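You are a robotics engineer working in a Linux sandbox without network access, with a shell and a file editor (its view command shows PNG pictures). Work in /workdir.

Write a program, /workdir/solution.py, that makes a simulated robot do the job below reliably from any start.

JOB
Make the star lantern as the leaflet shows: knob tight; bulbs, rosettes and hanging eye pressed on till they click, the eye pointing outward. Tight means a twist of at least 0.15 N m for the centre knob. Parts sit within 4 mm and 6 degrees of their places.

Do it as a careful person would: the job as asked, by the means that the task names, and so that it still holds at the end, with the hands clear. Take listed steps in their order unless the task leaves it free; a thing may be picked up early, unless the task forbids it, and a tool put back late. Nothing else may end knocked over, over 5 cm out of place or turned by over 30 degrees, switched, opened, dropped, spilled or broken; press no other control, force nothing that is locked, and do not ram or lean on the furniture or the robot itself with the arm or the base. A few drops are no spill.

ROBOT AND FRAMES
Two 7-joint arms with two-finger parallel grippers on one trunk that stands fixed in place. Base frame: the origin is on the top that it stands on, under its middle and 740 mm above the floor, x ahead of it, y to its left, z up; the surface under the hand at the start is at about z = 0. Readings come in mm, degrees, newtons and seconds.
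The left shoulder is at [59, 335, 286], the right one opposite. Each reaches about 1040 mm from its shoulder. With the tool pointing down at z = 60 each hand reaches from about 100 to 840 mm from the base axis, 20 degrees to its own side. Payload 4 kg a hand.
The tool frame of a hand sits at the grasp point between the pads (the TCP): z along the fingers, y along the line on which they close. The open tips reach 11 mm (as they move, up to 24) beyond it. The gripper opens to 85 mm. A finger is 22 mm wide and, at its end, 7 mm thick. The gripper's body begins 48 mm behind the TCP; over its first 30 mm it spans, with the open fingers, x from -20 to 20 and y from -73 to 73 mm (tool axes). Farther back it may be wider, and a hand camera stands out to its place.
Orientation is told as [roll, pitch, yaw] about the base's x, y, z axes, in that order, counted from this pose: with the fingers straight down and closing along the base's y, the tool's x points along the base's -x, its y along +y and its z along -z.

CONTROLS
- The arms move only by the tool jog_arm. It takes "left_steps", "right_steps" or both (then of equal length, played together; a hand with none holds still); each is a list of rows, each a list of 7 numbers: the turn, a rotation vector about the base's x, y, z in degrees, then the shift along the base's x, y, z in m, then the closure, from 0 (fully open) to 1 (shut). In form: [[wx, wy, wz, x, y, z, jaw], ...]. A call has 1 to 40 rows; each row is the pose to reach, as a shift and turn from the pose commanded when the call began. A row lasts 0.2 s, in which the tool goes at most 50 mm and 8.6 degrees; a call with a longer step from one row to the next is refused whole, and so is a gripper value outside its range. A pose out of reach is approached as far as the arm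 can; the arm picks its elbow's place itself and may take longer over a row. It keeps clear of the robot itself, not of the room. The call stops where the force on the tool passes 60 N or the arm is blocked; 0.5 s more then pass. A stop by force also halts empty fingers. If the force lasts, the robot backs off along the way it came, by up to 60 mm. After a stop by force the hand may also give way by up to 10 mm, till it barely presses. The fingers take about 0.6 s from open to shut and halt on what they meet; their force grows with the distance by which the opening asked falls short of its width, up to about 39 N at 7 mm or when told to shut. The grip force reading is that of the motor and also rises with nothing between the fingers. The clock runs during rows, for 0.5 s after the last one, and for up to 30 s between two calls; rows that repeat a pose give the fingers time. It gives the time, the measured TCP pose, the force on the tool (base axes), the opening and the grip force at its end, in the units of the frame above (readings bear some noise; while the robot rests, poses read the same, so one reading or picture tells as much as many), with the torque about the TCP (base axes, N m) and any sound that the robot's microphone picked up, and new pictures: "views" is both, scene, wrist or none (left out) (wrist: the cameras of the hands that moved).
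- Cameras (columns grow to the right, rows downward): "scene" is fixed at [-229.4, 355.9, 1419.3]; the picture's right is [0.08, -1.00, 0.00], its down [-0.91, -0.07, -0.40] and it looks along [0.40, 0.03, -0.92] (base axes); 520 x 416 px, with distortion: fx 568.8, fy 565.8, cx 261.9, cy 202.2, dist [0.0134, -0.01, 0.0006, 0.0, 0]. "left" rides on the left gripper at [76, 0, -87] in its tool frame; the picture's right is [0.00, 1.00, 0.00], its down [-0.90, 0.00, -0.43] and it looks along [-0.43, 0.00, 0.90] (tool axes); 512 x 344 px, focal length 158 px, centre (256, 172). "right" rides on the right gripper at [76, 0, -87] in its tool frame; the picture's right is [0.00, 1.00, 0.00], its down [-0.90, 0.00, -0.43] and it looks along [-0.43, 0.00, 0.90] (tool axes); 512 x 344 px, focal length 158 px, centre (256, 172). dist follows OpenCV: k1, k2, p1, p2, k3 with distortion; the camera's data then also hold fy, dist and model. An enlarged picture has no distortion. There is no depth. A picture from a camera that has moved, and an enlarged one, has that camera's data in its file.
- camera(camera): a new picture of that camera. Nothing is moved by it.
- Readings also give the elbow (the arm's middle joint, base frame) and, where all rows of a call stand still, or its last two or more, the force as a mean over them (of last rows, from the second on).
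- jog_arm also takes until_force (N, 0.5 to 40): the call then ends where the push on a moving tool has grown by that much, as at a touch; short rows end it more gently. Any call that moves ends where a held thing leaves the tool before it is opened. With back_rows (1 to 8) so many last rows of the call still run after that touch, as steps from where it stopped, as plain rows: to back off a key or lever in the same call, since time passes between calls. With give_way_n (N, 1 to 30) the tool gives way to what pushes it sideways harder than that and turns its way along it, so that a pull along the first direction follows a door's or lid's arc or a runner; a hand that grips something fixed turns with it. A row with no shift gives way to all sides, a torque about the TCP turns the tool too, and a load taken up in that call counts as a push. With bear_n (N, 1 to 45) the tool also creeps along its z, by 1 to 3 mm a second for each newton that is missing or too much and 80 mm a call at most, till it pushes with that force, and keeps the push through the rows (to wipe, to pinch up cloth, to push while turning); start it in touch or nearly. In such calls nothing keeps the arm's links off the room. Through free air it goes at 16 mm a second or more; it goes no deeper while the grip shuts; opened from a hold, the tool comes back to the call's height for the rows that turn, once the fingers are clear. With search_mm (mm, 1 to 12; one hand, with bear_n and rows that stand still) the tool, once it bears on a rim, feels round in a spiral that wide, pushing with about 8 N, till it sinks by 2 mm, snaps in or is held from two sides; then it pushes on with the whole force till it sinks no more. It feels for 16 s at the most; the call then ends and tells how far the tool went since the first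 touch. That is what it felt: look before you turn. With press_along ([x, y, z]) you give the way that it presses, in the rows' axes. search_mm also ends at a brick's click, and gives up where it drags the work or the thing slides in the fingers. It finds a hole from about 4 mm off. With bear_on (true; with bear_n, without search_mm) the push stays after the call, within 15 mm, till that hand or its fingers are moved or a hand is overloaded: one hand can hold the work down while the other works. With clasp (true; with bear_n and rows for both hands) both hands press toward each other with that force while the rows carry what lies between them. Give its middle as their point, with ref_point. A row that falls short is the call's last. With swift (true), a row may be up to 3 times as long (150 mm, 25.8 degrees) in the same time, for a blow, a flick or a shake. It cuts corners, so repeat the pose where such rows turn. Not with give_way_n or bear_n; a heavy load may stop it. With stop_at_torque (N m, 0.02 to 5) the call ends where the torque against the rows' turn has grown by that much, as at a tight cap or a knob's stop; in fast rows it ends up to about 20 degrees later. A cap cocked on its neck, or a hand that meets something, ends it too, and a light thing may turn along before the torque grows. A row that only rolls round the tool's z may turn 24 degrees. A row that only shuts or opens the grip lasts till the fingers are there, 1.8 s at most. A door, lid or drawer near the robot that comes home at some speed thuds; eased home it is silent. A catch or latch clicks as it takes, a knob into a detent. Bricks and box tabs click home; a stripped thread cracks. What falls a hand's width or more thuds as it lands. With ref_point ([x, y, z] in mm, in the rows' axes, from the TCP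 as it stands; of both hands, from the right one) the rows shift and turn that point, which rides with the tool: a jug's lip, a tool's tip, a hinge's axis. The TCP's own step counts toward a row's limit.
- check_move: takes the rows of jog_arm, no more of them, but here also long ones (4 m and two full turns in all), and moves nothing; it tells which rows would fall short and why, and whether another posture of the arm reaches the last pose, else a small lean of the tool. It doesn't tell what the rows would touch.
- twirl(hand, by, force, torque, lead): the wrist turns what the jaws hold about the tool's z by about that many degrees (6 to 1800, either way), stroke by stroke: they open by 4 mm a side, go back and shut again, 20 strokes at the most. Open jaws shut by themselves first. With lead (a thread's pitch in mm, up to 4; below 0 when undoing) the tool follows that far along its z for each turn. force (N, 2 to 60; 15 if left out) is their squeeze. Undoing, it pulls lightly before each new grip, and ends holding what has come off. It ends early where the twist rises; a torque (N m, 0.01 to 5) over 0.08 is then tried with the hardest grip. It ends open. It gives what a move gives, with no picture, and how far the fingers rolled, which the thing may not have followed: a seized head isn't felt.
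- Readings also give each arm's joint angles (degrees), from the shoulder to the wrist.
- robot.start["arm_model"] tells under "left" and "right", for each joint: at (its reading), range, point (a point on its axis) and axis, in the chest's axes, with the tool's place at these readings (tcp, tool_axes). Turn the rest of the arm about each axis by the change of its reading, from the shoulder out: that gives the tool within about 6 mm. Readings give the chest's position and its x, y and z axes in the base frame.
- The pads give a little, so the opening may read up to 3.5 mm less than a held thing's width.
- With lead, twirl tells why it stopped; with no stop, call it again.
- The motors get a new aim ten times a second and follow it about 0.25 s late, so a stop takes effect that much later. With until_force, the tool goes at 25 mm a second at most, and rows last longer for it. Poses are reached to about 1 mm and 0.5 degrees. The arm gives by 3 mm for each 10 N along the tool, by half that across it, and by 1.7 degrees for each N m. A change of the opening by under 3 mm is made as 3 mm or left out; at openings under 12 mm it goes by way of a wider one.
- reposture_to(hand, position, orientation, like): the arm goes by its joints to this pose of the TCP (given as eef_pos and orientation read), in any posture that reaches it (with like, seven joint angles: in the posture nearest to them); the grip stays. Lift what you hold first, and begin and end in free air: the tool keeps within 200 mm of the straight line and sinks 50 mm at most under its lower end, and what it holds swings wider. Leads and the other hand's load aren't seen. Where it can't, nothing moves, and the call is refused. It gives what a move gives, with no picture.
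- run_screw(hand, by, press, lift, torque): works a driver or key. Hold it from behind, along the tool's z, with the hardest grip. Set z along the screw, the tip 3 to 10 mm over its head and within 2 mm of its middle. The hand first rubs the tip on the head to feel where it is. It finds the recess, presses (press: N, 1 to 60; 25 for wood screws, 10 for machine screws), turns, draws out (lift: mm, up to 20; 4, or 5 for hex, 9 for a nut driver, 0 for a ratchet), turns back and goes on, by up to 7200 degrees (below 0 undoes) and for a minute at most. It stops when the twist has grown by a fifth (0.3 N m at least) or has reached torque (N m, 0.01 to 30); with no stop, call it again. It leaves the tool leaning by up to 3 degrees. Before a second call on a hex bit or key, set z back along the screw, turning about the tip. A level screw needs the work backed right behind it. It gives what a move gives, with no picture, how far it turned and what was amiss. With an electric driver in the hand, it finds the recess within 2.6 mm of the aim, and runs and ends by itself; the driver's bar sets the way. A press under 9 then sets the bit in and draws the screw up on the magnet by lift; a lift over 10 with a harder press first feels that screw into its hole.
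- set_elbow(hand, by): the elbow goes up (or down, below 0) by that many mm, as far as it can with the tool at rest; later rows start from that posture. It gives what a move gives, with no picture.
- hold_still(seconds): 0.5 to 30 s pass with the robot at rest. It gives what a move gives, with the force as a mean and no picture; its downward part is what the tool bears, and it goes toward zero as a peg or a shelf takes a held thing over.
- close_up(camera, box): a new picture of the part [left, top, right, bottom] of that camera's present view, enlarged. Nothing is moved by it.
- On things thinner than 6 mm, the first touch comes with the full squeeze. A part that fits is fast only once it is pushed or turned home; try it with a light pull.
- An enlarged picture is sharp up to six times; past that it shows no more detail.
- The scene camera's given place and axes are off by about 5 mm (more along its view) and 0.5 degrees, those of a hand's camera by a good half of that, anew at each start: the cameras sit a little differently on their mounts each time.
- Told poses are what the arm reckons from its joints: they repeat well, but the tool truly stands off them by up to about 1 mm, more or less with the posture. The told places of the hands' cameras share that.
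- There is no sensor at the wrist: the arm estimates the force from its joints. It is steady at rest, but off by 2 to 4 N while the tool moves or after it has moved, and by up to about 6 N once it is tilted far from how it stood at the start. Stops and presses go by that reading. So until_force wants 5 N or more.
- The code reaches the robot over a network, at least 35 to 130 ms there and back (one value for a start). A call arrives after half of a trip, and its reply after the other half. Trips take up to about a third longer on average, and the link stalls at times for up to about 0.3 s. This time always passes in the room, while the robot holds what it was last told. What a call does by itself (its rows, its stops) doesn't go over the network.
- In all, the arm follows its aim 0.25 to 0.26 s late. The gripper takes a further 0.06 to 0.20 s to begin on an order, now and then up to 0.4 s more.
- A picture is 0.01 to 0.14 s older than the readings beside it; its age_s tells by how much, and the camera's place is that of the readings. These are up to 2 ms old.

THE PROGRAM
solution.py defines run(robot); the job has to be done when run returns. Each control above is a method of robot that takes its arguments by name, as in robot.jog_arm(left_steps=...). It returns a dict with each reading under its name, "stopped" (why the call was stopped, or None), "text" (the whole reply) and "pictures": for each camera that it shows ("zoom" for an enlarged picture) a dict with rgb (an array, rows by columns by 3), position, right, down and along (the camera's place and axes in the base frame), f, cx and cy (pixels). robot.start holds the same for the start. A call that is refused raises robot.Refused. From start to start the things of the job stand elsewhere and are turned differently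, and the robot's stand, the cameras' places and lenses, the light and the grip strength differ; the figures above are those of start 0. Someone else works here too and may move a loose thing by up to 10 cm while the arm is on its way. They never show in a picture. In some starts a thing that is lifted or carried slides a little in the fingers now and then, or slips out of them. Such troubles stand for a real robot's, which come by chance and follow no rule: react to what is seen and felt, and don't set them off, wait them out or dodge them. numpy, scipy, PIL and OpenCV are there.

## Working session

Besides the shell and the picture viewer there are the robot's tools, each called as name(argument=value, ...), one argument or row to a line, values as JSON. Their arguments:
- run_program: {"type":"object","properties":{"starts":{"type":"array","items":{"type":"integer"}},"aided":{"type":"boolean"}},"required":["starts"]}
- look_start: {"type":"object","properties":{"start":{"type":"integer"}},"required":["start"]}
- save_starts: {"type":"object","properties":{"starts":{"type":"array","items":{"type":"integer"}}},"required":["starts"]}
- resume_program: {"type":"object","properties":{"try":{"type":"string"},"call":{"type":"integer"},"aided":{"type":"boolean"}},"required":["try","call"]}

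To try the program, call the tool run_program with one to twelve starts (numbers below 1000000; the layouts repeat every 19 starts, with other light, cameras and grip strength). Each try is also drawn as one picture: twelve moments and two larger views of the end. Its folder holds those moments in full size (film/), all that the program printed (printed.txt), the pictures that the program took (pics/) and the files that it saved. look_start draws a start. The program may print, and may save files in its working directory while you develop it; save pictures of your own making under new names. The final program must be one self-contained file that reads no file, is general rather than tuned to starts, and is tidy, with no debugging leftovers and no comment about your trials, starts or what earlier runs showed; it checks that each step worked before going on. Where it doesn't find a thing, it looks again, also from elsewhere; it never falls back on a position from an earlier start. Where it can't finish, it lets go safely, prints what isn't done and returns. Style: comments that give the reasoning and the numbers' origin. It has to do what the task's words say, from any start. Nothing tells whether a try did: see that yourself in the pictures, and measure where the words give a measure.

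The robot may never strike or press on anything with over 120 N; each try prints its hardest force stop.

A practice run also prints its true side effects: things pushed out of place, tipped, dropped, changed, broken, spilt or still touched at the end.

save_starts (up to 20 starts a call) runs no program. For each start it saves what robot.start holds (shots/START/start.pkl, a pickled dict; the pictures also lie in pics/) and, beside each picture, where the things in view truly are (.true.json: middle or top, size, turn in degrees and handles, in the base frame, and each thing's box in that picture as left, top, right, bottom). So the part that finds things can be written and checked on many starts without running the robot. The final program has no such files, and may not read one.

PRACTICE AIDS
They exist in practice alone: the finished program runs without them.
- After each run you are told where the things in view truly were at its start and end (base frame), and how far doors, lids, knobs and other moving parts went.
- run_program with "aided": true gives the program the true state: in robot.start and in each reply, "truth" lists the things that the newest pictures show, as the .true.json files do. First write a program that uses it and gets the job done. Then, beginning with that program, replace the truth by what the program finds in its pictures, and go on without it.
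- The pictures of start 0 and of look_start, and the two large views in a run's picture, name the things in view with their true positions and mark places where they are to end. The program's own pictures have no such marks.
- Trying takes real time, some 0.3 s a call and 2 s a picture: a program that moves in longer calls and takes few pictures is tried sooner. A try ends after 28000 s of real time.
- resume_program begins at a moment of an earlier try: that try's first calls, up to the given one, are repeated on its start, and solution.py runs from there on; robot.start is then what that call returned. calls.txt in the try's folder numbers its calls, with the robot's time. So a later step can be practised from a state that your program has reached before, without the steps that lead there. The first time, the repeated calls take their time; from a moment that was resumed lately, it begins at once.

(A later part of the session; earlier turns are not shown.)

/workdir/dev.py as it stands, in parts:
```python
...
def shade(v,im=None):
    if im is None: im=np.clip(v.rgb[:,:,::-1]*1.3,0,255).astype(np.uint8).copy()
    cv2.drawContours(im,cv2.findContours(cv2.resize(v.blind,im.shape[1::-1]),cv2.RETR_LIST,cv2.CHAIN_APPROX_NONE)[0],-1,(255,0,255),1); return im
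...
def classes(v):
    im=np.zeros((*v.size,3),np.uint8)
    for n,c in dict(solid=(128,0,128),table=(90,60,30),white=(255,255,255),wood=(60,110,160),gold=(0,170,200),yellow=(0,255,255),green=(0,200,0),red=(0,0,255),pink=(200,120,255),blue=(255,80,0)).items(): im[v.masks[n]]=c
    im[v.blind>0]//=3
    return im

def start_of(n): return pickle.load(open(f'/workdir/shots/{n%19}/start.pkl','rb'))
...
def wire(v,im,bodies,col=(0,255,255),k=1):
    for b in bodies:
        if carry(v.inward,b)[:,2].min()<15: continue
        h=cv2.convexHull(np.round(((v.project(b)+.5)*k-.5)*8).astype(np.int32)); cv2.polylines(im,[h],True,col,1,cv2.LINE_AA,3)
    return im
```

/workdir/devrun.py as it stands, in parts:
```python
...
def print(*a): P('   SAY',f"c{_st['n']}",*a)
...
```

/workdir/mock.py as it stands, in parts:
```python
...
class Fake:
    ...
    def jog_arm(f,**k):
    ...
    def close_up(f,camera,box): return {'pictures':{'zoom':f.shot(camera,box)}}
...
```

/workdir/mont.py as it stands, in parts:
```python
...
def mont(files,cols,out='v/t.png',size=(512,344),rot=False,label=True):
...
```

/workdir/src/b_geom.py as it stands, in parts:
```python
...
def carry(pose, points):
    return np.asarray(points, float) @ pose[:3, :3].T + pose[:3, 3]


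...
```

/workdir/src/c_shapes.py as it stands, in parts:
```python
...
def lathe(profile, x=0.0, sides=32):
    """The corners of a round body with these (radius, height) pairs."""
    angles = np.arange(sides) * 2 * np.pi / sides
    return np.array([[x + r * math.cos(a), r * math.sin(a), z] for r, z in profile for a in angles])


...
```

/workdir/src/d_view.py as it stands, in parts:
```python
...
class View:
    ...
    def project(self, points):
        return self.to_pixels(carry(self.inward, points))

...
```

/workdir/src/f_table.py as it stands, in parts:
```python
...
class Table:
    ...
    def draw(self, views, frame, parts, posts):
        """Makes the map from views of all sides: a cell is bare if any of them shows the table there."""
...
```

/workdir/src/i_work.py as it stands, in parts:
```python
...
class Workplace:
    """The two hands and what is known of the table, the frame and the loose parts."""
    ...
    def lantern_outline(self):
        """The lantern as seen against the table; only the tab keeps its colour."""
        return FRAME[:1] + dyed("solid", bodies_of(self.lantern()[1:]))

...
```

```bash
cd /workdir && cat src/e_hand.py
```

```text
# ---------------------------------------------------------------------------------------------
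# The hands
# ---------------------------------------------------------------------------------------------

# The tool with its fingers straight down at yaw 0.
DOWN = np.diag([-1.0, 1.0, -1.0, 1.0])
FULL_OPENING = 85.0
# At this lean of the tool its camera looks straight down.
CAMERA_LEAN = 25.0
# How far the elbow may be swung from upright, about the line from shoulder to wrist.
SWIVELS = np.array([0.0, 20.0, -20.0, 40.0, -40.0])


def spin(axis, radians):
    """The matrices that turn by these angles about the y (1) or z (2) axis."""
    vectors = np.ravel(radians)[:, None] * np.eye(3)[axis]
    return Rotation.from_rotvec(vectors).as_matrix().reshape(*np.shape(radians), 3, 3)


def roll_bend_roll(turns, least):
    """The angles about z, y and z again that make up these rotation matrices.

    Bending the other way gives the same turn; the way that keeps angle number `least` small is taken.
    """
    angles = np.degrees(np.stack([np.arctan2(turns[..., 1, 2], turns[..., 0, 2]),
                                  np.arccos(np.clip(turns[..., 2, 2], -1, 1)),
                                  np.arctan2(turns[..., 2, 1], -turns[..., 2, 0])], -1))
    return np.where(np.abs(angles[..., least, None]) > 90, wrap(angles * [1, -1, 1] + [180, 0, 180]), angles)


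def tool_at(position, yaw, lean=0.0):
    """A tool pose. The camera is on the side opposite to `yaw`; lean > 0 tips that side up."""
    return shift(*position) @ turn(z=yaw) @ turn(y=lean) @ DOWN


def straight(start, goal, step, swing):
    """Poses from start to goal, at most `step` mm and `swing` degrees apart."""
    way, spin = goal[:3, 3] - start[:3, 3], rotation_vector(goal @ inverse(start))
    count = max(1, math.ceil(length(way) / step), math.ceil(length(spin) / swing))
    poses = []
    for part in np.arange(1, count + 1) / count:
        pose = turn(*spin * part) @ start
        pose[:3, 3] = start[:3, 3] + way * part
        poses.append(pose)
    return poses


class Hand:
    def __init__(self, robot, side):
        self.robot, self.side = robot, side
        self.jaw = 0.0
        self.mount = np.eye(4)
        self.parked = False
        self.shunned = []
        self.clicked = False
        self.note(robot.start)
        self.aim, self.trust = self.pose, 3
        self.lens = robot.start["pictures"][side]
        first = View(self.lens, self.mount, np.ones(3), self.fingers())
        self.camera, self.gains = inverse(self.pose) @ first.told, table_gains(first)
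        model = robot.start["arm_model"][side]
        points, axes = np.array(model["point"]), np.array(model["axis"])
        self.shoulder = points[1] + robot.start["chest position"]
        links = np.diff([points[1], points[3], points[5], model["tcp"]], axis=0)
        self.upper, self.fore, self.wrist = np.linalg.norm(links, axis=1)
        self.limits = np.array(model["range"])[:, 1]
        # The two arms count their rolling joints in opposite senses.
        self.senses = np.ones(7)
        self.senses[::2] = np.sign(dot(axes[::2], np.vstack([[0, 0, 1], links])))

    def note(self, reply):
        self.reply = reply
        self.clicked |= "heard: snap" in reply["text"]
        self.pose = shift(*reply[self.side + "_eef_pos"])
        angles = Rotation.from_euler("xyz", reply[self.side + "_orientation"], degrees=True)
        self.pose[:3, :3] = angles.as_matrix() @ DOWN[:3, :3]
        self.force = np.array(reply[self.side + "_force"], float)
        self.width = float(reply[self.side + "_gripper_width"])
        self.joints = np.array(reply[self.side + "_joint angles"], float)
        return reply

    def rows(self, poses):
        return [[*map(float, rotation_vector(pose @ inverse(self.aim))),
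                 *map(float, (pose[:3, 3] - self.aim[:3, 3]) / 1000), self.jaw] for pose in poses]

    def resync(self):
        self.aim, self.trust = self.pose, 0

    def play(self, poses, **options):
        """Runs through the poses, one a row."""
        for first in range(0, len(poses), 40):
            batch = poses[first:first + 40]
            reply = self.note(self.robot.jog_arm(**{self.side + "_steps": self.rows(batch)}, **options))
            self.aim = batch[-1]
            if reply["stopped"] or "bear_n" in options:
                self.resync()
                return reply
        # The tool stops some 0.3 mm off its aim, by chance. Correcting each such error would double
        # it, so the aim is only drawn toward the readings by an average over the last few.
        off = inverse(self.aim) @ self.pose
        error = np.concatenate([off[:3, 3], rotation_vector(off)])
        if np.abs(error).max() > 2.5:
            self.resync()
        else:
            self.aim = self.aim @ nudge(error / min(self.trust + 1.5, 7))
            self.trust += 1
        return reply

    def move(self, *goals, step=40.0, swing=8.0, rest=0, **options):
        poses, start = [], self.aim
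        for goal in goals:
            poses += straight(start, goal, step, swing)
            start = goal
        return self.play(poses + [start] * rest, **options)

    def follow(self, way, step):
        """Goes along closely spaced poses, skipping as many of them as a row's length allows."""
        marks = [self.aim]
        for pose, following in zip(way, way[1:]):
            if len(straight(marks[-1], following, step, 8.0)) > 1:
                marks.append(pose)
        return self.move(*marks[1:], way[-1], step=step)

    def can_follow(self, poses):
        return "fall short" not in self.robot.check_move(**{self.side + "_steps": self.rows(poses)})["text"]

    def set_opening(self, width):
        """The fingers follow during the next move."""
        self.jaw = float(np.clip(1 - width / FULL_OPENING, 0, 1))

    def open_to(self, width):
        self.set_opening(width)
        return self.play([self.aim])

    def press(self, force, rows=4, **options):
        """Pushes straight down, however the tool leans."""
        return self.play([self.aim] * rows, bear_n=force, press_along=[0, 0, -1], **options)

    def station(self, bearing, distance, twist, height):
        """A pose from which the camera looks straight down; the angles count outward."""
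        outward = math.copysign(1, self.shoulder[1])
        x, y, _ = self.shoulder + carry(turn(z=bearing * outward), [distance, 0, 0])
        return tool_at((x, y, height), (bearing + twist) * outward + 180, CAMERA_LEAN)

    def pose_at(self, joints):
        """The tool's pose for these joint angles, to about a centimetre."""
        pose = shift(*self.shoulder)
        for k, link in enumerate((self.upper, self.fore, self.wrist)):
            roll, bend = (joints * self.senses)[2 * k:2 * k + 2]
            pose = pose @ turn(z=roll) @ turn(y=bend) @ shift(z=link)
        return pose @ turn(z=joints[6] * self.senses[6] + 180)

    def postures(self, poses):
        """Joint angles for each of the poses and SWIVELS (last index but one), and their strains.

        A strain is 0 for an easy posture, 1 and over for one that the arm can't be trusted to reach.
        """
        poses = poses[..., None, :, :]
        line = poses[..., :3, 3] - self.wrist * poses[..., :3, 2] - self.shoulder
        span = np.linalg.norm(line, axis=-1)
        elbow = np.arccos(np.clip((span ** 2 - self.upper ** 2 - self.fore ** 2) / (2 * self.upper * self.fore), -1, 1))
        raised = np.arctan2(self.fore * np.sin(elbow), self.upper + self.fore * np.cos(elbow))
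        upper_arm = (spin(2, np.arctan2(line[..., 1], line[..., 0])) @ spin(1, np.arccos(line[..., 2] / span))
                     @ spin(2, np.radians(SWIVELS)) @ spin(1, -raised))
        wrist = np.swapaxes(upper_arm @ spin(1, elbow), -1, -2) @ (poses[..., :3, :3] * [-1, -1, 1])
        joints = np.insert(np.concatenate([roll_bend_roll(upper_arm, 2), roll_bend_roll(wrist, 0)], -1),
                           3, np.degrees(elbow), -1)
        near_limit = (1 - (self.limits - np.abs(joints) - 5) / 20).max(-1)
        stretched = (span + 60 - self.upper - self.fore) / 50
        # An upright elbow and a last joint near its middle make for short ways between poses.
        awkward = (SWIVELS / 100) ** 2 + np.abs(joints[..., 6]) / 1500
        return joints * self.senses, np.maximum(np.maximum(near_limit, stretched), 0) + awkward

    def strain(self, poses):
        return self.postures(poses)[1].min(-1)

    def swing_to(self, goal, joints):
        """Goes to the pose by the joints, which unlike rows can't wind the arm against its stops."""
        angles = Rotation.from_matrix(goal[:3, :3] @ DOWN[:3, :3]).as_euler("xyz", degrees=True)
        reply = self.note(self.robot.reposture_to(hand=self.side, position=goal[:3, 3].tolist(),
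                                                  orientation=angles.tolist(), like=joints.tolist()))
        self.aim, self.trust = (self.pose, 0) if reply["stopped"] else (goal, 3)
        return reply

    def fingers(self):
        return [carry(self.pose, body) for body in finger_bodies(self.width)]

    def look(self, point=None, span=None, hidden=()):
        """A picture; with a point, enlarged so that `span` mm round it fill its height."""
        height, width = self.lens["rgb"].shape[:2]
        if point is None:
            picture = self.robot.camera(camera=self.side)["pictures"][self.side]
        else:
            seen = carry(inverse(self.pose @ self.camera @ self.mount), point)
            scale = self.lens["f"] / max(seen[2], 1.0)
            box = np.array([width, height]) / np.clip(height / (span * scale), 1.05, 6.0)
            middle = np.array([self.lens["cx"], self.lens["cy"]]) + seen[:2] * scale
            corner = np.clip(middle - box / 2, 0, [width, height] - box)
            edges = [int(v) for v in (*corner, *(corner + box))]
            picture = self.robot.close_up(camera=self.side, box=edges)["pictures"]["zoom"]
        return View(picture, self.mount, self.gains, [*hidden, *self.fingers()])
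```

```bash
cd /workdir && cat > solution.py <<'E'
import numpy as np, cv2
def run(robot):
    def say(n,r): print(n,r['time_s'],r['left_eef_pos'],r['left_orientation'],r['left_force'],r['left_gripper_width'],r['left_finger_force'],[l for l in r['text'].split('\n') if not l.startswith(('left','right','chest','time'))])
    def pic(n): cv2.imwrite(n+'.png',robot.close_up(camera='left',box=[176,120,336,230])['pictures']['zoom']['rgb'][:,:,::-1])
    say('start',robot.start); pic('a')
    j=1-35.9/85
    say('open',robot.jog_arm(left_steps=[[0,0,0,0,0,0,j]])); pic('b')
    say('wait',robot.jog_arm(left_steps=[[0,0,0,0,0,0,j]]*3)); pic('c')
    say('up',robot.jog_arm(left_steps=[[0,0,0,0,0,z,j] for z in (.012,.024,.035,.035)])); pic('d')
E
```

```text
(no output)
```

resume_program(
  try="019_start18",
  call=702,
)

```text
start 18: the program ran to its end; ended at 1094 s after 7 calls; force stops 0; side effects: none; picture: runs/020_start18/film.png
truly, at the start (base frame, mm): yellow star point middle [148.0, 597.0, 11.0], turned 157.0 degrees; red star point middle [616.0, 619.0, 11.0], turned 95.0 degrees; green star point middle [476.0, 630.0, 11.0], turned -124.0 degrees; green star point middle [398.0, 482.0, 11.0], turned 162.0 degrees; red star point middle [316.0, 650.0, 11.0], turned -90.0 degrees; centre flower middle [642.0, -157.0, 7.0], turned 162.0 degrees; fairy bulb middle [176.0, 54.0, 9.0], turned -169.0 degrees; fairy bulb middle [452.0, -42.0, 9.0], turned -145.0 degrees; fairy bulb middle [641.0, 56.0, 9.0], turned 21.0 degrees; fairy bulb middle [474.0, -146.0, 9.0], turned 172.0 degrees; fairy bulb middle [402.0, 33.0, 9.0], turned 11.0 degrees; white rosette middle [574.0, -47.0, 11.0], turned 52.0 degrees; white rosette middle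 [264.0, -113.0, 11.0], turned -91.0 degrees; white rosette middle [216.0, -12.0, 11.0], turned 89.0 degrees; white rosette middle [468.0, 52.0, 11.0], turned -165.0 degrees; white rosette middle [584.0, 23.0, 11.0], turned -170.0 degrees
truly, at the end (base frame, mm): yellow star point middle [476.0, 261.0, 18.0], turned -1.0 degrees; red star point middle [420.0, 185.0, 18.0], turned -72.0 degrees; green star point middle [330.0, 214.0, 18.0], turned -145.0 degrees; green star point middle [331.0, 309.0, 18.0], turned 143.0 degrees; red star point middle [421.0, 337.0, 18.0], turned 71.0 degrees; centre flower middle [395.0, 261.0, 23.0], turned -161.0 degrees; fairy bulb middle [347.0, 297.0, 26.0], turned -50.0 degrees; fairy bulb middle [347.0, 226.0, 26.0], turned 83.0 degrees; fairy bulb middle [413.0, 204.0, 26.0], turned -73.0 degrees; fairy bulb middle [414.0, 318.0, 26.0], turned 72.0 degrees; white rosette middle [574.0, -47.0, 11.0], turned 52.0 degrees; white rosette middle [264.0, -113.0, 11.0], turned -91.0 degrees; white rosette middle [216.0, -12.0, 11.0], turned 89.0 degrees; white rosette middle [468.0, 54.0, 11.0], turned -164.0 degrees; white rosette middle [584.0, 23.0, 11.0], turned -170.0 degrees; hanging eye middle [117.0, 134.0, 8.0], turned 139.0 degrees
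start 1090.2 [402.0, 259.9, 66.5] [-0.2, -16.0, 164.7] [0.1, -2.1, 1.8] 25.6 43.8 ["stopped in row 10 (left hand): the force on the tool changed by as much as was asked; the commanded pose now lies on the row's line, as far along as the tool got"]
open 1091.2 [401.9, 259.9, 66.5] [-0.2, -16.0, 164.7] [0.1, -2.1, 1.2] 36.4 0.1 []
wait 1092.4 [401.9, 259.9, 66.5] [-0.2, -16.0, 164.7] [0.0, -2.1, 1.2] 36.4 0.0 []
up 1093.9 [401.6, 259.9, 101.5] [-0.2, -16.0, 164.7] [1.4, -1.5, 0.2] 36.4 0.1 []
```

```bash
cd /workdir && ./p <<'E'
mont([cv2.imread(f'runs/020_start18/{n}.png') for n in 'abcd'],4,size=(320,220))
E
```

```text
(no output)
```

View /workdir/v/t.png

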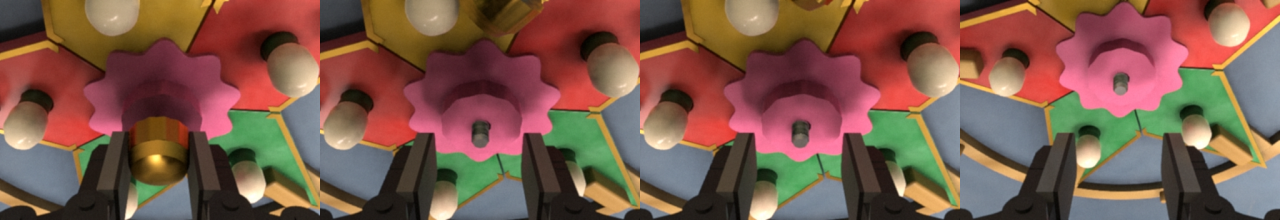

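```bash
cd /workdir && ./p <<'E'
ims=[cv2.imread(f'runs/020_start18/{n}.png') for n in 'ab']
h,w=ims[0].shape[:2]; print(h,w)
mont([np.clip(i[int(h*.25):,int(w*.25):int(w*.75)]*1.5,0,255).astype(np.uint8) for i in ims],2,size=(520,520))
E
```

```text
344 512
```

View /workdir/v/t.png

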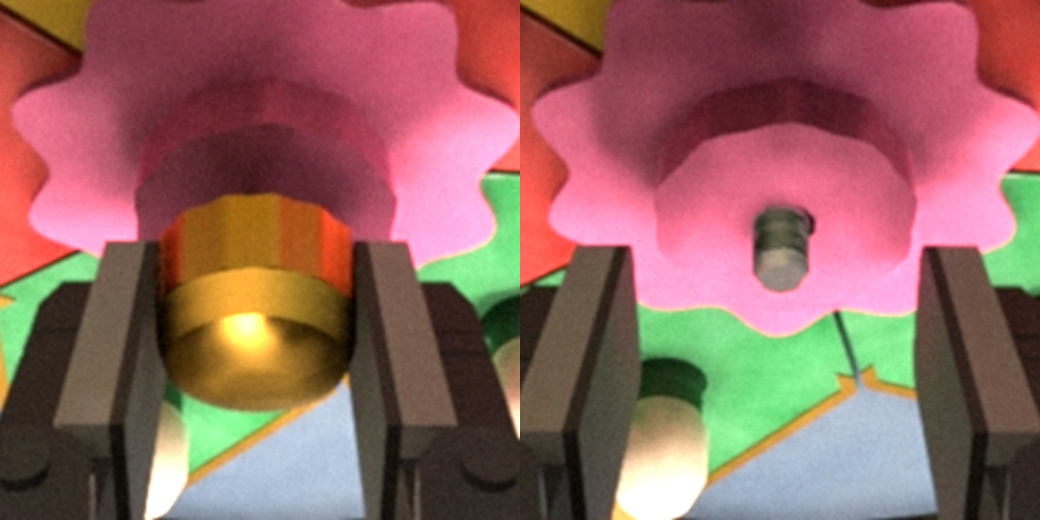

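```bash
cd /workdir && ./p <<'E'
ims=[]
for n in (724,700):
    v,p=pv('019_start18',n); im=cv2.resize(raw(v),None,fx=2,fy=2,interpolation=cv2.INTER_CUBIC)
    F=p['frame']; c=v.project(carry(F,[0,0,33]))*2
    for z,col in ((30,(255,0,0)),(37,(0,255,0)),(44,(0,255,255))): wire(v,im,[carry(F,lathe([(3.7,z)]))],col,2)
    wire(v,im,[carry(F,lathe([(18.5,30)]))],(255,0,0),2)
    x,y=int(c[0]),int(max(c[1],150)); ims.append(im[y-150:y+150,x-150:x+150])
mont(ims,2,size=(450,450))
E
awk '/== 11 knob/{f=1} /== 12/{f=0} f' runs/019_start15/log.txt | grep -v REPOS | cut -c1-250 | sed -n 7,12p
```

```text
   p0623 fit_frame True 0.94 [-0.   0.6  0.3 -0.1  0.1  0.4] 
   p0624 measure_load 0.55 [-0.1  0.5  0.   0.   0.2 -0.4] 
   c626 t1004 jog_a {'until_force': 6} [ 0.2 -0.2  9.7] F [-1.4, -0.5, 1.5] Mz 0.11 w 26.7 25.1 row 8 (right hand): touch 
   c627 t1017 jog_a {'bear_n': 7, 'search_mm': 4} [-9.   0.2  4.8] F [-0.8, -4.1, 9.0] Mz 0.19 w 26.5 26.1  ['the right tool went since the first touch: [-6.6, -6.2, -4.5]']
   p0633 fit_frame True 0.96 [-6.  -6.2  0.2 -0.1  0.1  0.4] 
   c637 t1062 twirl {'by': 470, 'lead': 1.0, 'torque': 0.15}  F [1.1, -1.2, 0.4] Mz 0.03 w 40.5 0.1  ['fingers rolled: 470.0', 'strokes: 4']
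```

View /workdir/v/t.png

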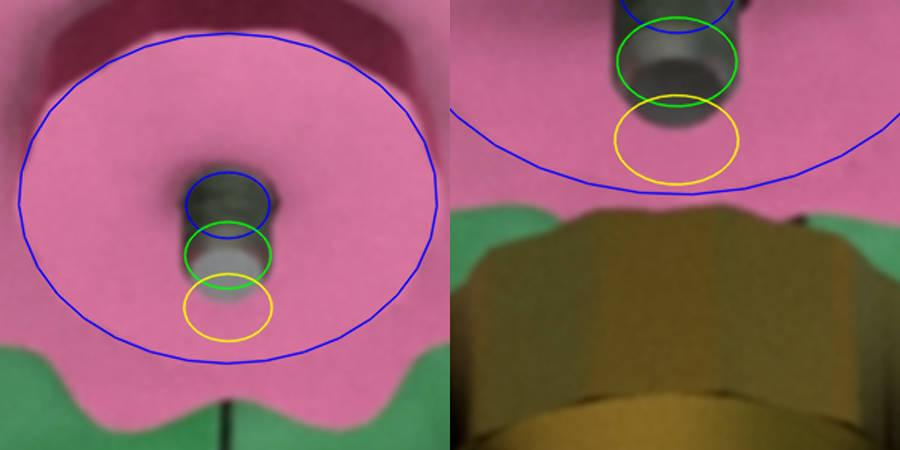

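```bash
cd /workdir && for s in 10 11 13 15 16 17 0 1 2 5; do echo -n "$s: "; grep -o "rolled: [0-9.]*" runs/019_start$s/log.txt | awk '{t+=$2; printf "%d ",$2} END{printf "= %d", t}'; echo " tests: $(grep stop_at_torque runs/019_start$s/log.txt | grep -o "row [0-9]*\|w [0-9.]* [0-9.]*  $" | tr '\n' ' ') frame $(grep -E '== 1[12] ' runs/019_start$s/log.txt | awk '{print $NF}' | tr '\n' ' ')"; done; echo; awk '/== 17 eye/{f=1} f' runs/019_start13/log.txt | grep -v "REPOS'\]$" | cut -c1-210 | head -32
```

```text
10: 470 470 470 470 296 = 2176 tests: row 11 row 15  frame -0.5 -0.9 
11: 470 470 470 470 296 = 2176 tests: row 3 row 3  frame 2.2 -2.4 
13: 470 470 470 470 298 1 = 2179 tests: row 15 w 25.5 29.2   row 3 row 3  frame -0.1 -4.7 
15: 470 470 470 470 298 = 2178 tests: row 7 row 6  frame -1.2 -8.8 
16: 470 470 470 470 299 = 2179 tests: row 3 row 6  frame 1.0 -0.1 
17: 470 470 470 470 299 = 2179 tests: row 9 row 13  frame -1.4 -1.7 
0: 470 470 470 470 325 = 2205 tests: row 15 row 6  frame -1.0 -26.3 
1: 470 470 470 470 266 = 2146 tests: row 6 row 7  frame -1.2 -3.1 
2: 470 470 470 470 279 = 2159 tests: row 4 row 12  frame -0.2 0.0 
5: 470 470 470 470 275 21 = 2176 tests: row 4 w 25.6 29.0   row 5 row 15  frame -3.4 -3.7 

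== 17 eye c740 t1263 frame [396.2 -38.1] -4.4
   p0750 locate [ 195.9 -433.4] 0.96 [ 198.9 -431.7]
   p0750 measure_lying 0.98 [-0.1  0.1  0.  -0.   0.  -2. ] 
   plan 0.51 left direct | lean 35 str 0.06 intr 0.00 | lean 35 str 0.08 intr 0.00
   p0754 measure_lying 0.99 [-0.1  0.7  0.  -0.   0.   0. ] 
   p0759 measure_load 1.00 [ 0.4  0.1 -0.4  0.   1.7  0.5] 
   p0764 fit_frame False 0.00 [ 0.   0.   0.6 -0.2  0.1  0. ] 
   way c764 z 220 intr 0.00 str 0.05 [551. -50.  65.] [381. -12. 220.]
   p0769 fit_frame True 0.99 [ 1.2  2.5 -0.1 -0.   0.  -0.5] 
   way c769 z 220 intr 0.00 str 0.05 [381. -12. 220.] [548. -51.  65.]
   p0773 fit_frame False 0.00 [ 0.   0.  -0.1 -0.   0.   0. ] 
   way c773 z 219 intr 0.00 str 0.05 [548. -51.  65.] [378. -12. 219.]
   p0778 fit_frame True 0.98 [-0.2 -0.3 -0.  -0.   0.  -0.1] 
   way c778 z 219 intr 0.00 str 0.05 [378. -12. 219.] [548. -52.  65.]
   p0782 fit_frame False 0.00 [-0.  0. -0. -0.  0.  0.] 
   way c782 z 219 intr 0.00 str 0.05 [548. -52.  65.] [378. -12. 219.]
   p0787 fit_frame True 0.99 [ 0.1 -0.1 -0.1 -0.   0.   0. ] 
   SAY c787 eye: it wouldn't go on
   way c788 z 219 intr 0.00 str 0.10 [378. -12. 219.] [281. 132.  40.]
   c792 t1340 jog_a {'until_force': 6} [-303.4  153.2   -7.2] F [2.6, -0.1, 1.1] Mz 0.17 w 18.0 29.4 row 8 (left hand): touch 
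== 17 eye c794 t1342 frame [393.1 -38.5] -5.0
   short: left hand would fall short: row 20, 21, 22, 23, 24 (row 20: joint 6, 7 at its end (1 is at the shoulder); short by 14.0 mm and 165.0 degrees; another posture of the arm reaches the last pose)
   p0804 locate [259.9 119.9] 0.94 [261.2 118.6]
   p0804 measure_lying 1.00 [ 0.1  0.2  0.  -0.   0.   0.4] 
   plan 0.22 right direct | lean 20 str 0.02 intr 0.00 | lean 20 str 0.07 intr 0.00
   p0808 measure_lying 1.00 [-0.7 -0.   0.  -0.   0.  -0.1] 
   p0813 measure_load 0.87 [-0.8 -0.   0.  -0.   2.4 -0.1] 
   p0818 fit_frame True 0.98 [-2.6 -1.9  0.5 -0.2  0.   0.6] 
   p0819 measure_load 0.85 [-0.8 -0.  -0.1  0.  -3.   0.6] 
   c821 t1385 jog_a {'until_force': 6} [ 0.5 -0.1  1.5] F [-1.3, -1.3, 2.7] Mz 0.01 w 18.0 30.1 row 11 (right hand): touch's li 
   c822 t1386 jog_a {'bear_n': 14} [0.9 0.  1.2] F [-3.6, -4.0, 14.2] Mz -0.1 w 18.0 29.9  
   c823 t1388 jog_a {'bear_n': 19} [ 0.8 -0.1  0.2] F [-4.9, -5.3, 17.8] Mz -0.12 w 18.0 30.1  ['heard: snap']
```

```bash
cd /workdir && ./p <<'E'
v,p=pv('019_start13',764,True)
W=Workplace.__new__(Workplace); W.mounted=p['mounted']; W.frame=p['frame']
im=draw(v,W.lantern_outline(),p['frame'],1); shade(v,im)
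mont([im,classes(v)],2,size=(512,344))
E
awk '/== 17 eye/{f=1} f' runs/019_start16/log.txt | grep -v "REPOS'\]$" | cut -c1-150 | grep -E "SAY|fit_frame|plan|ANYWAY"; grep -h "fit_frame" runs/019_start*/log.txt | awk '{print $3, int($4*10)/10}' | sort | uniq -c
```

```text
   plan 1.31 right direct | lean 35 str 0.37 intr 0.00 | lean 35 str 0.03 intr 0.00
   SAY c852 eye: it slipped in the fingers
   p0869 ANYWAY 0.99 [ 557.1 -281.9    7.6] [ 557.2 -282.1    7.4] tilt 0 head -56 low 0.2
   plan 1.13 left direct | lean 35 str 0.01 intr 0.28 | lean 35 str 0.08 intr 0.00
   p0887 fit_frame False 0.00 [-0.  -0.   0.9 -0.   0.   0. ] 
   p0892 fit_frame True 0.98 [-0.7 -0.  -0.  -0.   0.   0.3] 
   p0896 fit_frame False 0.00 [ 0.  0. -0. -0.  0.  0.] 
   p0901 fit_frame True 0.99 [ 0.   0.2  0.  -0.   0.  -0. ] 
   p0905 fit_frame False 0.00 [ 0. -0.  0. -0.  0.  0.] 
   p0910 fit_frame True 0.99 [-0.1  0.1 -0.  -0.   0.   0. ] 
   SAY c910 eye: it wouldn't go on
   p0936 ANYWAY 0.99 [ 541.8 -241.1    7.4] [ 541.7 -241.2    7.7] tilt 0 head -49 low 0.5
   plan 0.26 right direct | lean 20 str 0.05 intr 0.00 | lean 20 str 0.08 intr 0.00
   p0951 fit_frame True 0.99 [-4.1  1.1  0.8 -0.  -0.  -0. ] 
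      6 False 0
      2 True 0.7
     51 True 0.8
    270 True 0.9
      8 True 1
```

View /workdir/v/t.png

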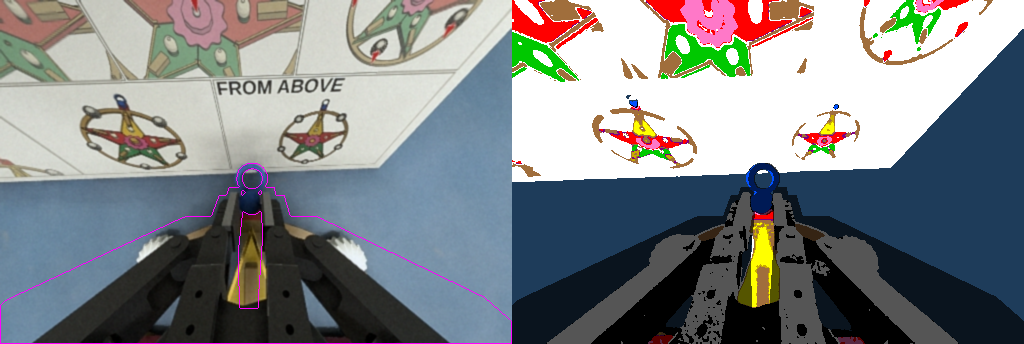

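```bash
cd /workdir && awk '/p0432 ANYWAY/{f=1} /== 7 bulb c450/{f=0} f' runs/019_start4/log.txt | cut -c1-230; echo ----10; awk '/== 6 bulb/{f=1} /SAY c286/{f=0} f' runs/019_start10/log.txt | cut -c1-200 | tail -8;  awk '/== 5 bulb/{f=1} /SAY c286/{f=0} f' runs/019_start10/log.txt | grep -v "REPOS'\]$" | cut -c1-200 | tail -6; echo ----0; grep -n -B7 "SAY c48" runs/019_start0/log.txt | cut -c1-230; grep -c "reach False" runs/019_start*/log.txt | tr '\n' ' '
```

```text
   p0432 ANYWAY 0.85 [420.5 160.5   9.3] [420.8 160.9   8.6] tilt 2 head -77 low 0.4
   plan 1.22 right direct | lean 35 str 0.09 intr 0.00 | lean 55 str 0.25 intr 0.00
   short: right hand would fall short: row 16 (row 16: the arm would meet the other arm; short by 9.0 mm and 193.0 degrees; another posture of the arm reaches the last pose)
   c434 t660 repos {}  F [-0.3, -0.8, 1.6] Mz -0.12 w 85.3 0.1  ['REPOS']
   c435 t664 repos {}  F [-1.2, -1.4, 0.2] Mz -0.39 w 85.3 0.0  ['REPOS']
   c436 t669 repos {}  F [0.0, -0.4, 1.9] Mz -0.02 w 85.3 0.1  ['REPOS']
   p0438 measure_lying 0.99 [-1.3 -0.6  0.   0.  -0.  -0. ] 
   p0443 measure_load 0.87 [-2.3  0.5 -0.1 -0.   0.3 -0.2]  true [2.6 2.2 0.9]
   c446 t685 jog_a {} [ 31.1 -25.2  61.8] F [-0.8, 0.2, 1.8] Mz -0.04 w 16.4 34.2 row 31 (right hand): the arm was blocked (upper arm on something outside); the commanded pose is now the measured one ['right hand out of reach, app
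   SAY c446 bulb: the arm was stopped on its way
   c447 t686 jog_a {} [ 32.  -25.1  62.1] F [-0.7, 0.2, 1.9] Mz -0.02 w 16.4 34.0  ['the right upper arm leant on something, up to 5 N', 'stops so far: 1']
   c449 t693 jog_a {} [-139.4  -21.    70.6] F [-0.7, -0.3, 0.5] Mz -0.13 w 0.0 25.2 row 32 (right hand): the held thing left the tool; the commanded pose is now the measured one ['heard: thud', 'stops so far: 1']
   SAY c449 bulb: it slipped in the fingers
   c450 t694 jog_a {} [-139.4  -20.8   70.6] F [-1.0, 0.2, 0.4] Mz -0.09 w 0.0 25.3  ['stops so far: 1']
----10
   p0853 measure_load 0.87 [-2.4 -0.6 -0.1  0.  -0.3  0.4] 
   c855 t1442 jog_a {'until_force': 6} [0.4 0.3 1.1] F [-0.9, 0.2, 1.3] Mz -0.07 w 17.9 30.0 row 11 (right hand): touch's li 
   c856 t1443 jog_a {'bear_n': 14} [0.5 0.4 0.8] F [-5.6, -2.8, 14.6] Mz -0.09 w 17.9 29.6  
   c857 t1445 jog_a {'bear_n': 19} [ 0.3  0.1 -0.2] F [-7.4, -3.8, 19.1] Mz -0.1 w 17.9 29.9  ['heard: snap']
   short: right hand would fall short: row 19, 20, 21, 22, 23, 24, 25, 26, 27 (row 19: joint 6, 7 at its end (1 is at the shoulder); short by 14.0 mm and 162.0 degrees; another posture of the arm reac
   c862 t1454 repos {}  F [-1.9, 2.6, -0.8] Mz -0.17 w 27.2 0.1  ['REPOS']
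   c863 t1459 repos {}  F [1.3, 0.6, 0.1] Mz -0.19 w 27.2 0.1  ['REPOS']
END 18 c864 t1460 frame [392.1 -36.8] -1.0 cpu 69
   p0853 measure_load 0.87 [-2.4 -0.6 -0.1  0.  -0.3  0.4] 
   c855 t1442 jog_a {'until_force': 6} [0.4 0.3 1.1] F [-0.9, 0.2, 1.3] Mz -0.07 w 17.9 30.0 row 11 (right hand): touch's li 
   c856 t1443 jog_a {'bear_n': 14} [0.5 0.4 0.8] F [-5.6, -2.8, 14.6] Mz -0.09 w 17.9 29.6  
   c857 t1445 jog_a {'bear_n': 19} [ 0.3  0.1 -0.2] F [-7.4, -3.8, 19.1] Mz -0.1 w 17.9 29.9  ['heard: snap']
   short: right hand would fall short: row 19, 20, 21, 22, 23, 24, 25, 26, 27 (row 19: joint 6, 7 at its end (1 is at the shoulder); short by 14.0 mm and 162.0 degrees; another posture of the arm reac
END 18 c864 t1460 frame [392.1 -36.8] -1.0 cpu 69
----0
6-   way c45 z 219 intr 1.13 str 0.09 [380. 328. 219.] [200.  98. 110.]
7-   way c45 z 219 intr 1.13 str 0.09 [380. 328. 219.] [200.  98. 110.]
8-   reach False right [200.  98. 110.] lean 45 dev 88 [ 59.  46. -14.  60.  16.  51. -14.]
9-   way c48 z 263 intr 1.34 str 0.38 [ 414. -334.  160.] [200.  98. 110.]
10-   way c48 z 261 intr 1.33 str 0.40 [ 414. -334.  160.] [200.  98. 110.]
11-   way c48 z 261 intr 1.23 str 0.40 [ 414. -334.  160.] [200.  98. 110.]
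12-   reach False right [200.  98. 110.] lean 45 dev 131 [ -2.   7.  -1. 140.  -2.   8.   3.]
13:   SAY c48 frame: the arm couldn't reach
runs/019_start0/log.txt:5 runs/019_start1/log.txt:0 runs/019_start10/log.txt:1 runs/019_start11/log.txt:2 runs/019_start13/log.txt:0 runs/019_start15/log.txt:0 runs/019_start16/log.txt:1 runs/019_start17/log.txt:0 runs/019_start18/log.txt:0 runs/019_start2/log.txt:0 runs/019_start4/log.txt:0 runs/019_start5/log.txt:1 
```

```bash
cd /workdir && grep -B9 "SAY c286" runs/019_start10/log.txt | cut -c1-200; echo; grep "c446 t685" runs/019_start4/log.txt | cut -c200-600; grep -h -o "\['[a-z][^]]*\]" runs/019_start*/log.txt | grep -v "heard: snap'\]\|fingers rolled\|tool went\|^\['like" | sed 's/[0-9.]\+/N/g' | sort | uniq -c | sort -rn | head; ./p <<'E'
for n in (438,443):
    v,p=pv('019_start4',n); r=p['reply']; print(n,r['right_eef_pos'],r['right_orientation'],r['right_joint angles'],r['right_elbow'])
print(start_of(4)['arm_model']['right']['range'])
E
```

```text
   plan 2.26 right RELAY0 [ 582.5 -435.7] | lean 20 str 0.05 intr 0.00 | lean 20 str 0.03 intr 0.00
   p0261 measure_lying 0.75 [ 0.3  0.1  0.   0.  -0.   0.5] 
   p0266 measure_load 0.48 [-0.5 -0.8 -0.   0.  -0.1 -1. ]  true [-0.3 -0.8  0.5]
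   c271 t403 jog_a {'until_force': 6}  F [-0.6, 0.6, 0.6] Mz -0.09 w 16.8 29.3 row 8 (right hand): touch 
   p0279 locate [ 580.  -440.1] 0.90 [ 575.8 -437.1]
   p0279 measure_lying 1.00 [ 0.   0.1  0.  -0.   0.  -1.5] 
   plan 0.74 right direct | lean 55 str 0.13 intr 0.00 | lean 35 str 0.03 intr 0.00
   p0283 measure_lying 0.99 [-0.7 -0.4  0.  -0.   0.  -1.4] 
   c285 t418 jog_a {'until_force': 8}  F [-0.3, 0.7, 0.1] Mz 0.07 w 25.5 0.0 row 5 (right hand): touch 
   SAY c286 bulb: the fingers didn't get hold of it

 ['right hand out of reach, approached as far as the arm can: row 31 (row 31: joint 2, 7 at its end (1 is at the shoulder); short by 9.0 mm and 7.0 degrees)', 'the right upper arm leant on something, up to 16 N', 'stops so far: 1']
     95 ['stops so far: N, the hardest at N N']
     85 ['stops so far: N']
      7 ['stops so far: N', 'REPOS']
      4 ['left hand out of reach, approached as far as the arm can: row N (row N: the arm would meet the other arm; short by N mm and N degrees)']
      3 ['left hand out of reach, approached as far as the arm can: row N (row N: joint N at its end (N is at the shoulder); short by N mm and N degrees)']
      2 ['stops so far: N, the hardest at N N', 'REPOS']
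      2 ['right hand out of reach, approached as far as the arm can: row N (row N: joint N at its end (N is at the shoulder); short by N mm and N degrees)']
      1 ['the right upper arm leant on something, up to N N', 'stops so far: N']
      1 ['stops so far: N, the hardest at N N', 'REPOS', 'like [-N  N -N  N -N  N  N]
      1 ['stops so far: N', 'REPOS', 'like [-N  N -N N -N -N N]
438 [404.5, 150.9, 57.0] [-0.1, -34.8, 30.5] [52.4, 45.4, -16.7, 108.4, -80.7, -29.1, -122.8] [246.1, -97.0, 583.1]
443 [403.5, 150.3, 63.0] [0.0, -35.2, 30.8] [52.5, 44.5, -16.6, 109.0, -80.2, -28.9, -123.2] [242.9, -100.0, 587.1]
[[-175.0, 175.0], [-126.0, 126.0], [-175.0, 175.0], [2.0, 145.0], [-175.0, 175.0], [-117.0, 117.0], [-175.0, 175.0]]
```

View /workdir/runs/019_start4/film.png

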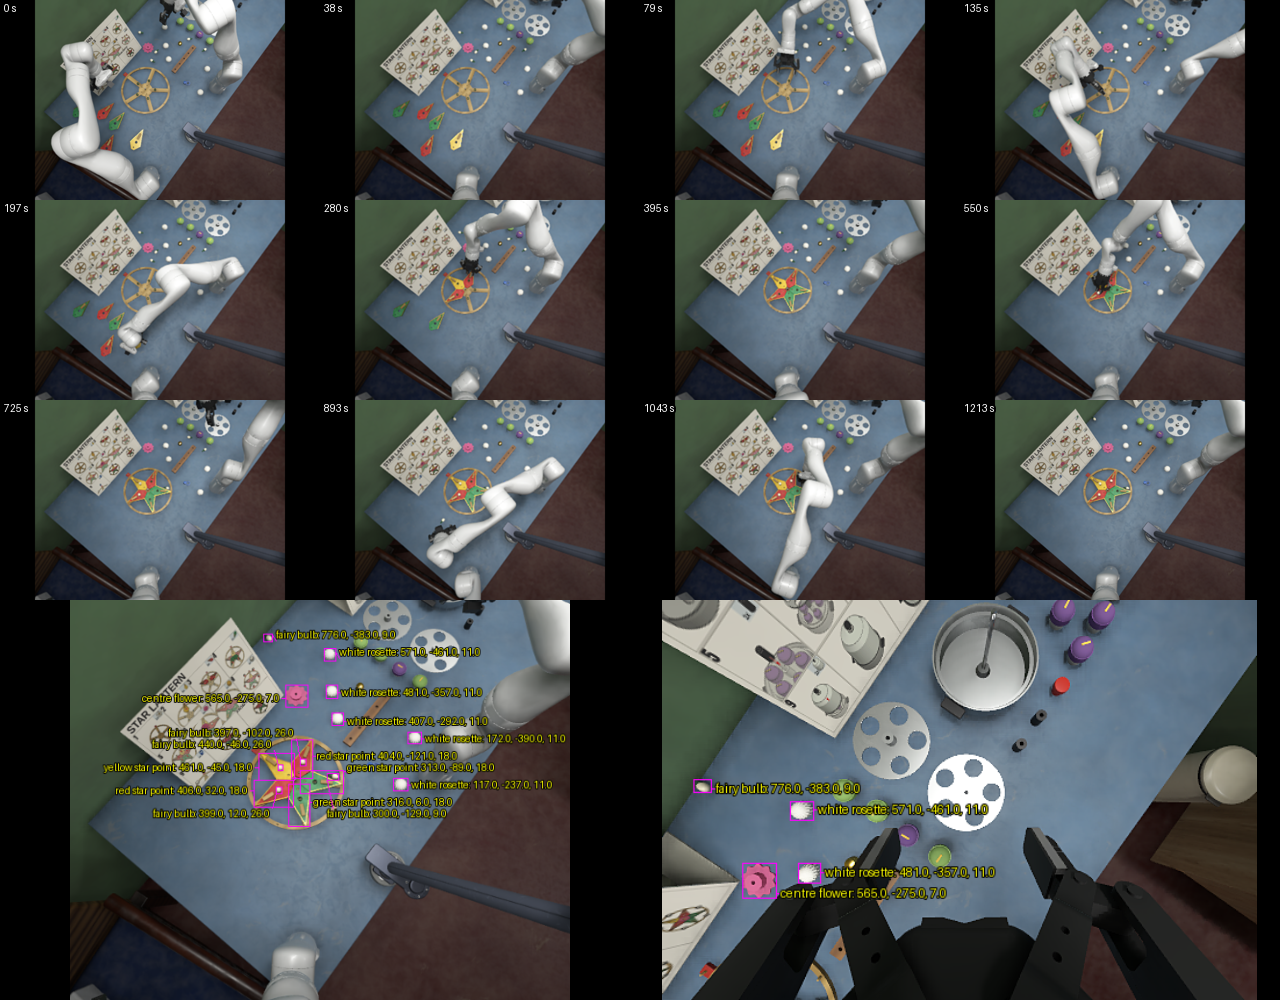

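```bash
cd /workdir && grep -h "reach True" runs/019_start*/log.txt | cut -c4-120 | head -20; echo; grep -h "short:" runs/019_start*/log.txt | grep -o "(row [0-9]*: [a-z0-9, ]*" | sed 's/(row [0-9]*: //' | sort | uniq -c | sort -rn | head; grep -h "like" runs/019_start*/log.txt | grep -o "like.*" | head -12; ./p <<'E'
import glob
J=[]
for f in glob.glob('runs/019_start*/p*.pkl')[::3]:
    p=pickle.load(open(f,'rb')); r=p['reply']; s=p['side']; J.append([*r[s+'_joint angles'],r[s+'_elbow'][2]])
J=np.array(J); print(len(J)); print(np.percentile(J,[0,1,10,50,90,99,100],axis=0).round())
print('J6<0',(J[:,5]<0).mean(),'|J6|<15',(abs(J[:,5])<15).mean(), '|J5|>90',(abs(J[:,4])>90).mean())
E
```

```text
reach True right [272.  27. 110.] lean 45 dev 111 [  33.   32.    1.  143. -118.   43.  174.]
reach True right [ 288. -653.  290.] lean 25 dev 78 [ 85.   5. 147. 119.  -9.  40.  12.]
reach True left [448. 657.  54.] lean 55 dev 66 [ 30.  76.  66. 118. -53.   9. -38.]
reach True right [ 395. -114.  110.] lean 45 dev 58 [-44.  62. -70. 126.  38.  19.  49.]
reach True left [ 526. -183.   54.] lean 55 dev 113 [  3.  81. -66. 104. 151.  39. -88.]
reach True right [ 396. -106.  111.] lean 45 dev 56 [-42.  61. -69. 126.  36.  18.  49.]
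reach True left [412. 335. 160.] lean 25 dev 61 [  53.   10.   63.  141.  126.  -15. -122.]
reach True left [ 247. -237.   54.] lean 55 dev 58 [ 16.  73. -56. 108.  16.  -5.  63.]
reach True right [ 392. -114.  110.] lean 45 dev 60 [-44.  62. -70. 127.  40.  18.  47.]
reach True left [451. 385. 160.] lean 25 dev 96 [102. -46. 102. 118.  33.  44.  47.]
reach True left [467. 355.  65.] lean 0 dev 107 [137. -48. 124. 114.  53.  50.  40.]
reach True right [ 280. -654.  290.] lean 25 dev 68 [ 38.  19. 117. 120. -35.  50.  40.]
reach True left [ 211. -258.   54.] lean 55 dev 118 [ 21.  98. -83. 120. 150.  60. -69.]
reach True left [285. 654. 290.] lean 25 dev 92 [-120.   46. -114.  117.   63.   75.  -64.]
reach True right [ 396. -111.  110.] lean 45 dev 57 [-43.  62. -69. 126.  37.  18.  50.]
reach True right [ 394. -113.  112.] lean 45 dev 54 [-44.  61. -69. 126.  35.  18.  52.]
reach True right [519. 133.  54.] lean 55 dev 82 [100.  76.  63.  96. -30.  11. -53.]
reach True right [324. 181.  54.] lean 55 dev 151 [  82.   52.   -0.  118.  122.   50. -170.]
reach True right [ 392. -112.  110.] lean 45 dev 62 [-44.  62. -70. 127.  42.  18.  45.]
reach True left [284. 655. 290.] lean 25 dev 54 [ 52.  11. 121. 120. -21.  43.  26.]

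     86 joint 6, 7 at its end 
     27 joint 7 at its end 
     22 joint 6 at its end 
     11 the arm would meet the other arm
      7 joint 4 at its end 
      5 the arm would meet the robot
      3 joint 1 at its end 
      1 joint 4, 6 at its end 
      1 joint 3, 7 at its end 
like [ 60.  57.   0.  96.  78. -50. -31.] got [ 75.  30.  24.  85. 100. -64. -78.]']
like [ 46.  60. -23.  96.  87. -33. -28.] got [ 74.  32.  22.  87.  99. -62. -74.]']
like [10. 28. -1. 91.  6. 41. 74.] got [ 22. -15. -26. 117.  11.  62.  33.]']
like [ 76.  58.   0.  63.  13.  42. 146.] got [ 72.  49. -16.  32.  22.  83. 151.]']
like [-79. -22. -49.  92.  77. -39. -67.] got [-106.  -54.  -84.  138.   12.  -60.  -29.]']
like [-87.  33. -58. 113. -76. -10. 126.] got [-56.  13. -10. 100. -39.  28.  76.]']
like [-11.  48. -52.  77. -36.  35.  43.] got [-51.  55. -79.  94. -48.  -5.  67.]']
814
[[-160.  -65. -130.   35. -137.  -92. -170.  236.]
 [-100.   -4.  -83.   47.  -66.  -48. -150.  374.]
 [ -34.   22.  -46.   64.  -35.   20.  -96.  490.]
 [  27.   41.   -5.  102.    6.   47.    0.  603.]
 [  71.   60.   30.  118.   42.   80.  107.  675.]
 [ 103.   78.   72.  126.   87.   94.  156.  706.]
 [ 109.   98.  118.  129.  150.  106.  164.  707.]]
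J6<0 0.03562653562653563 |J6|<15 0.014742014742014743 |J5|>90 0.011056511056511056
```

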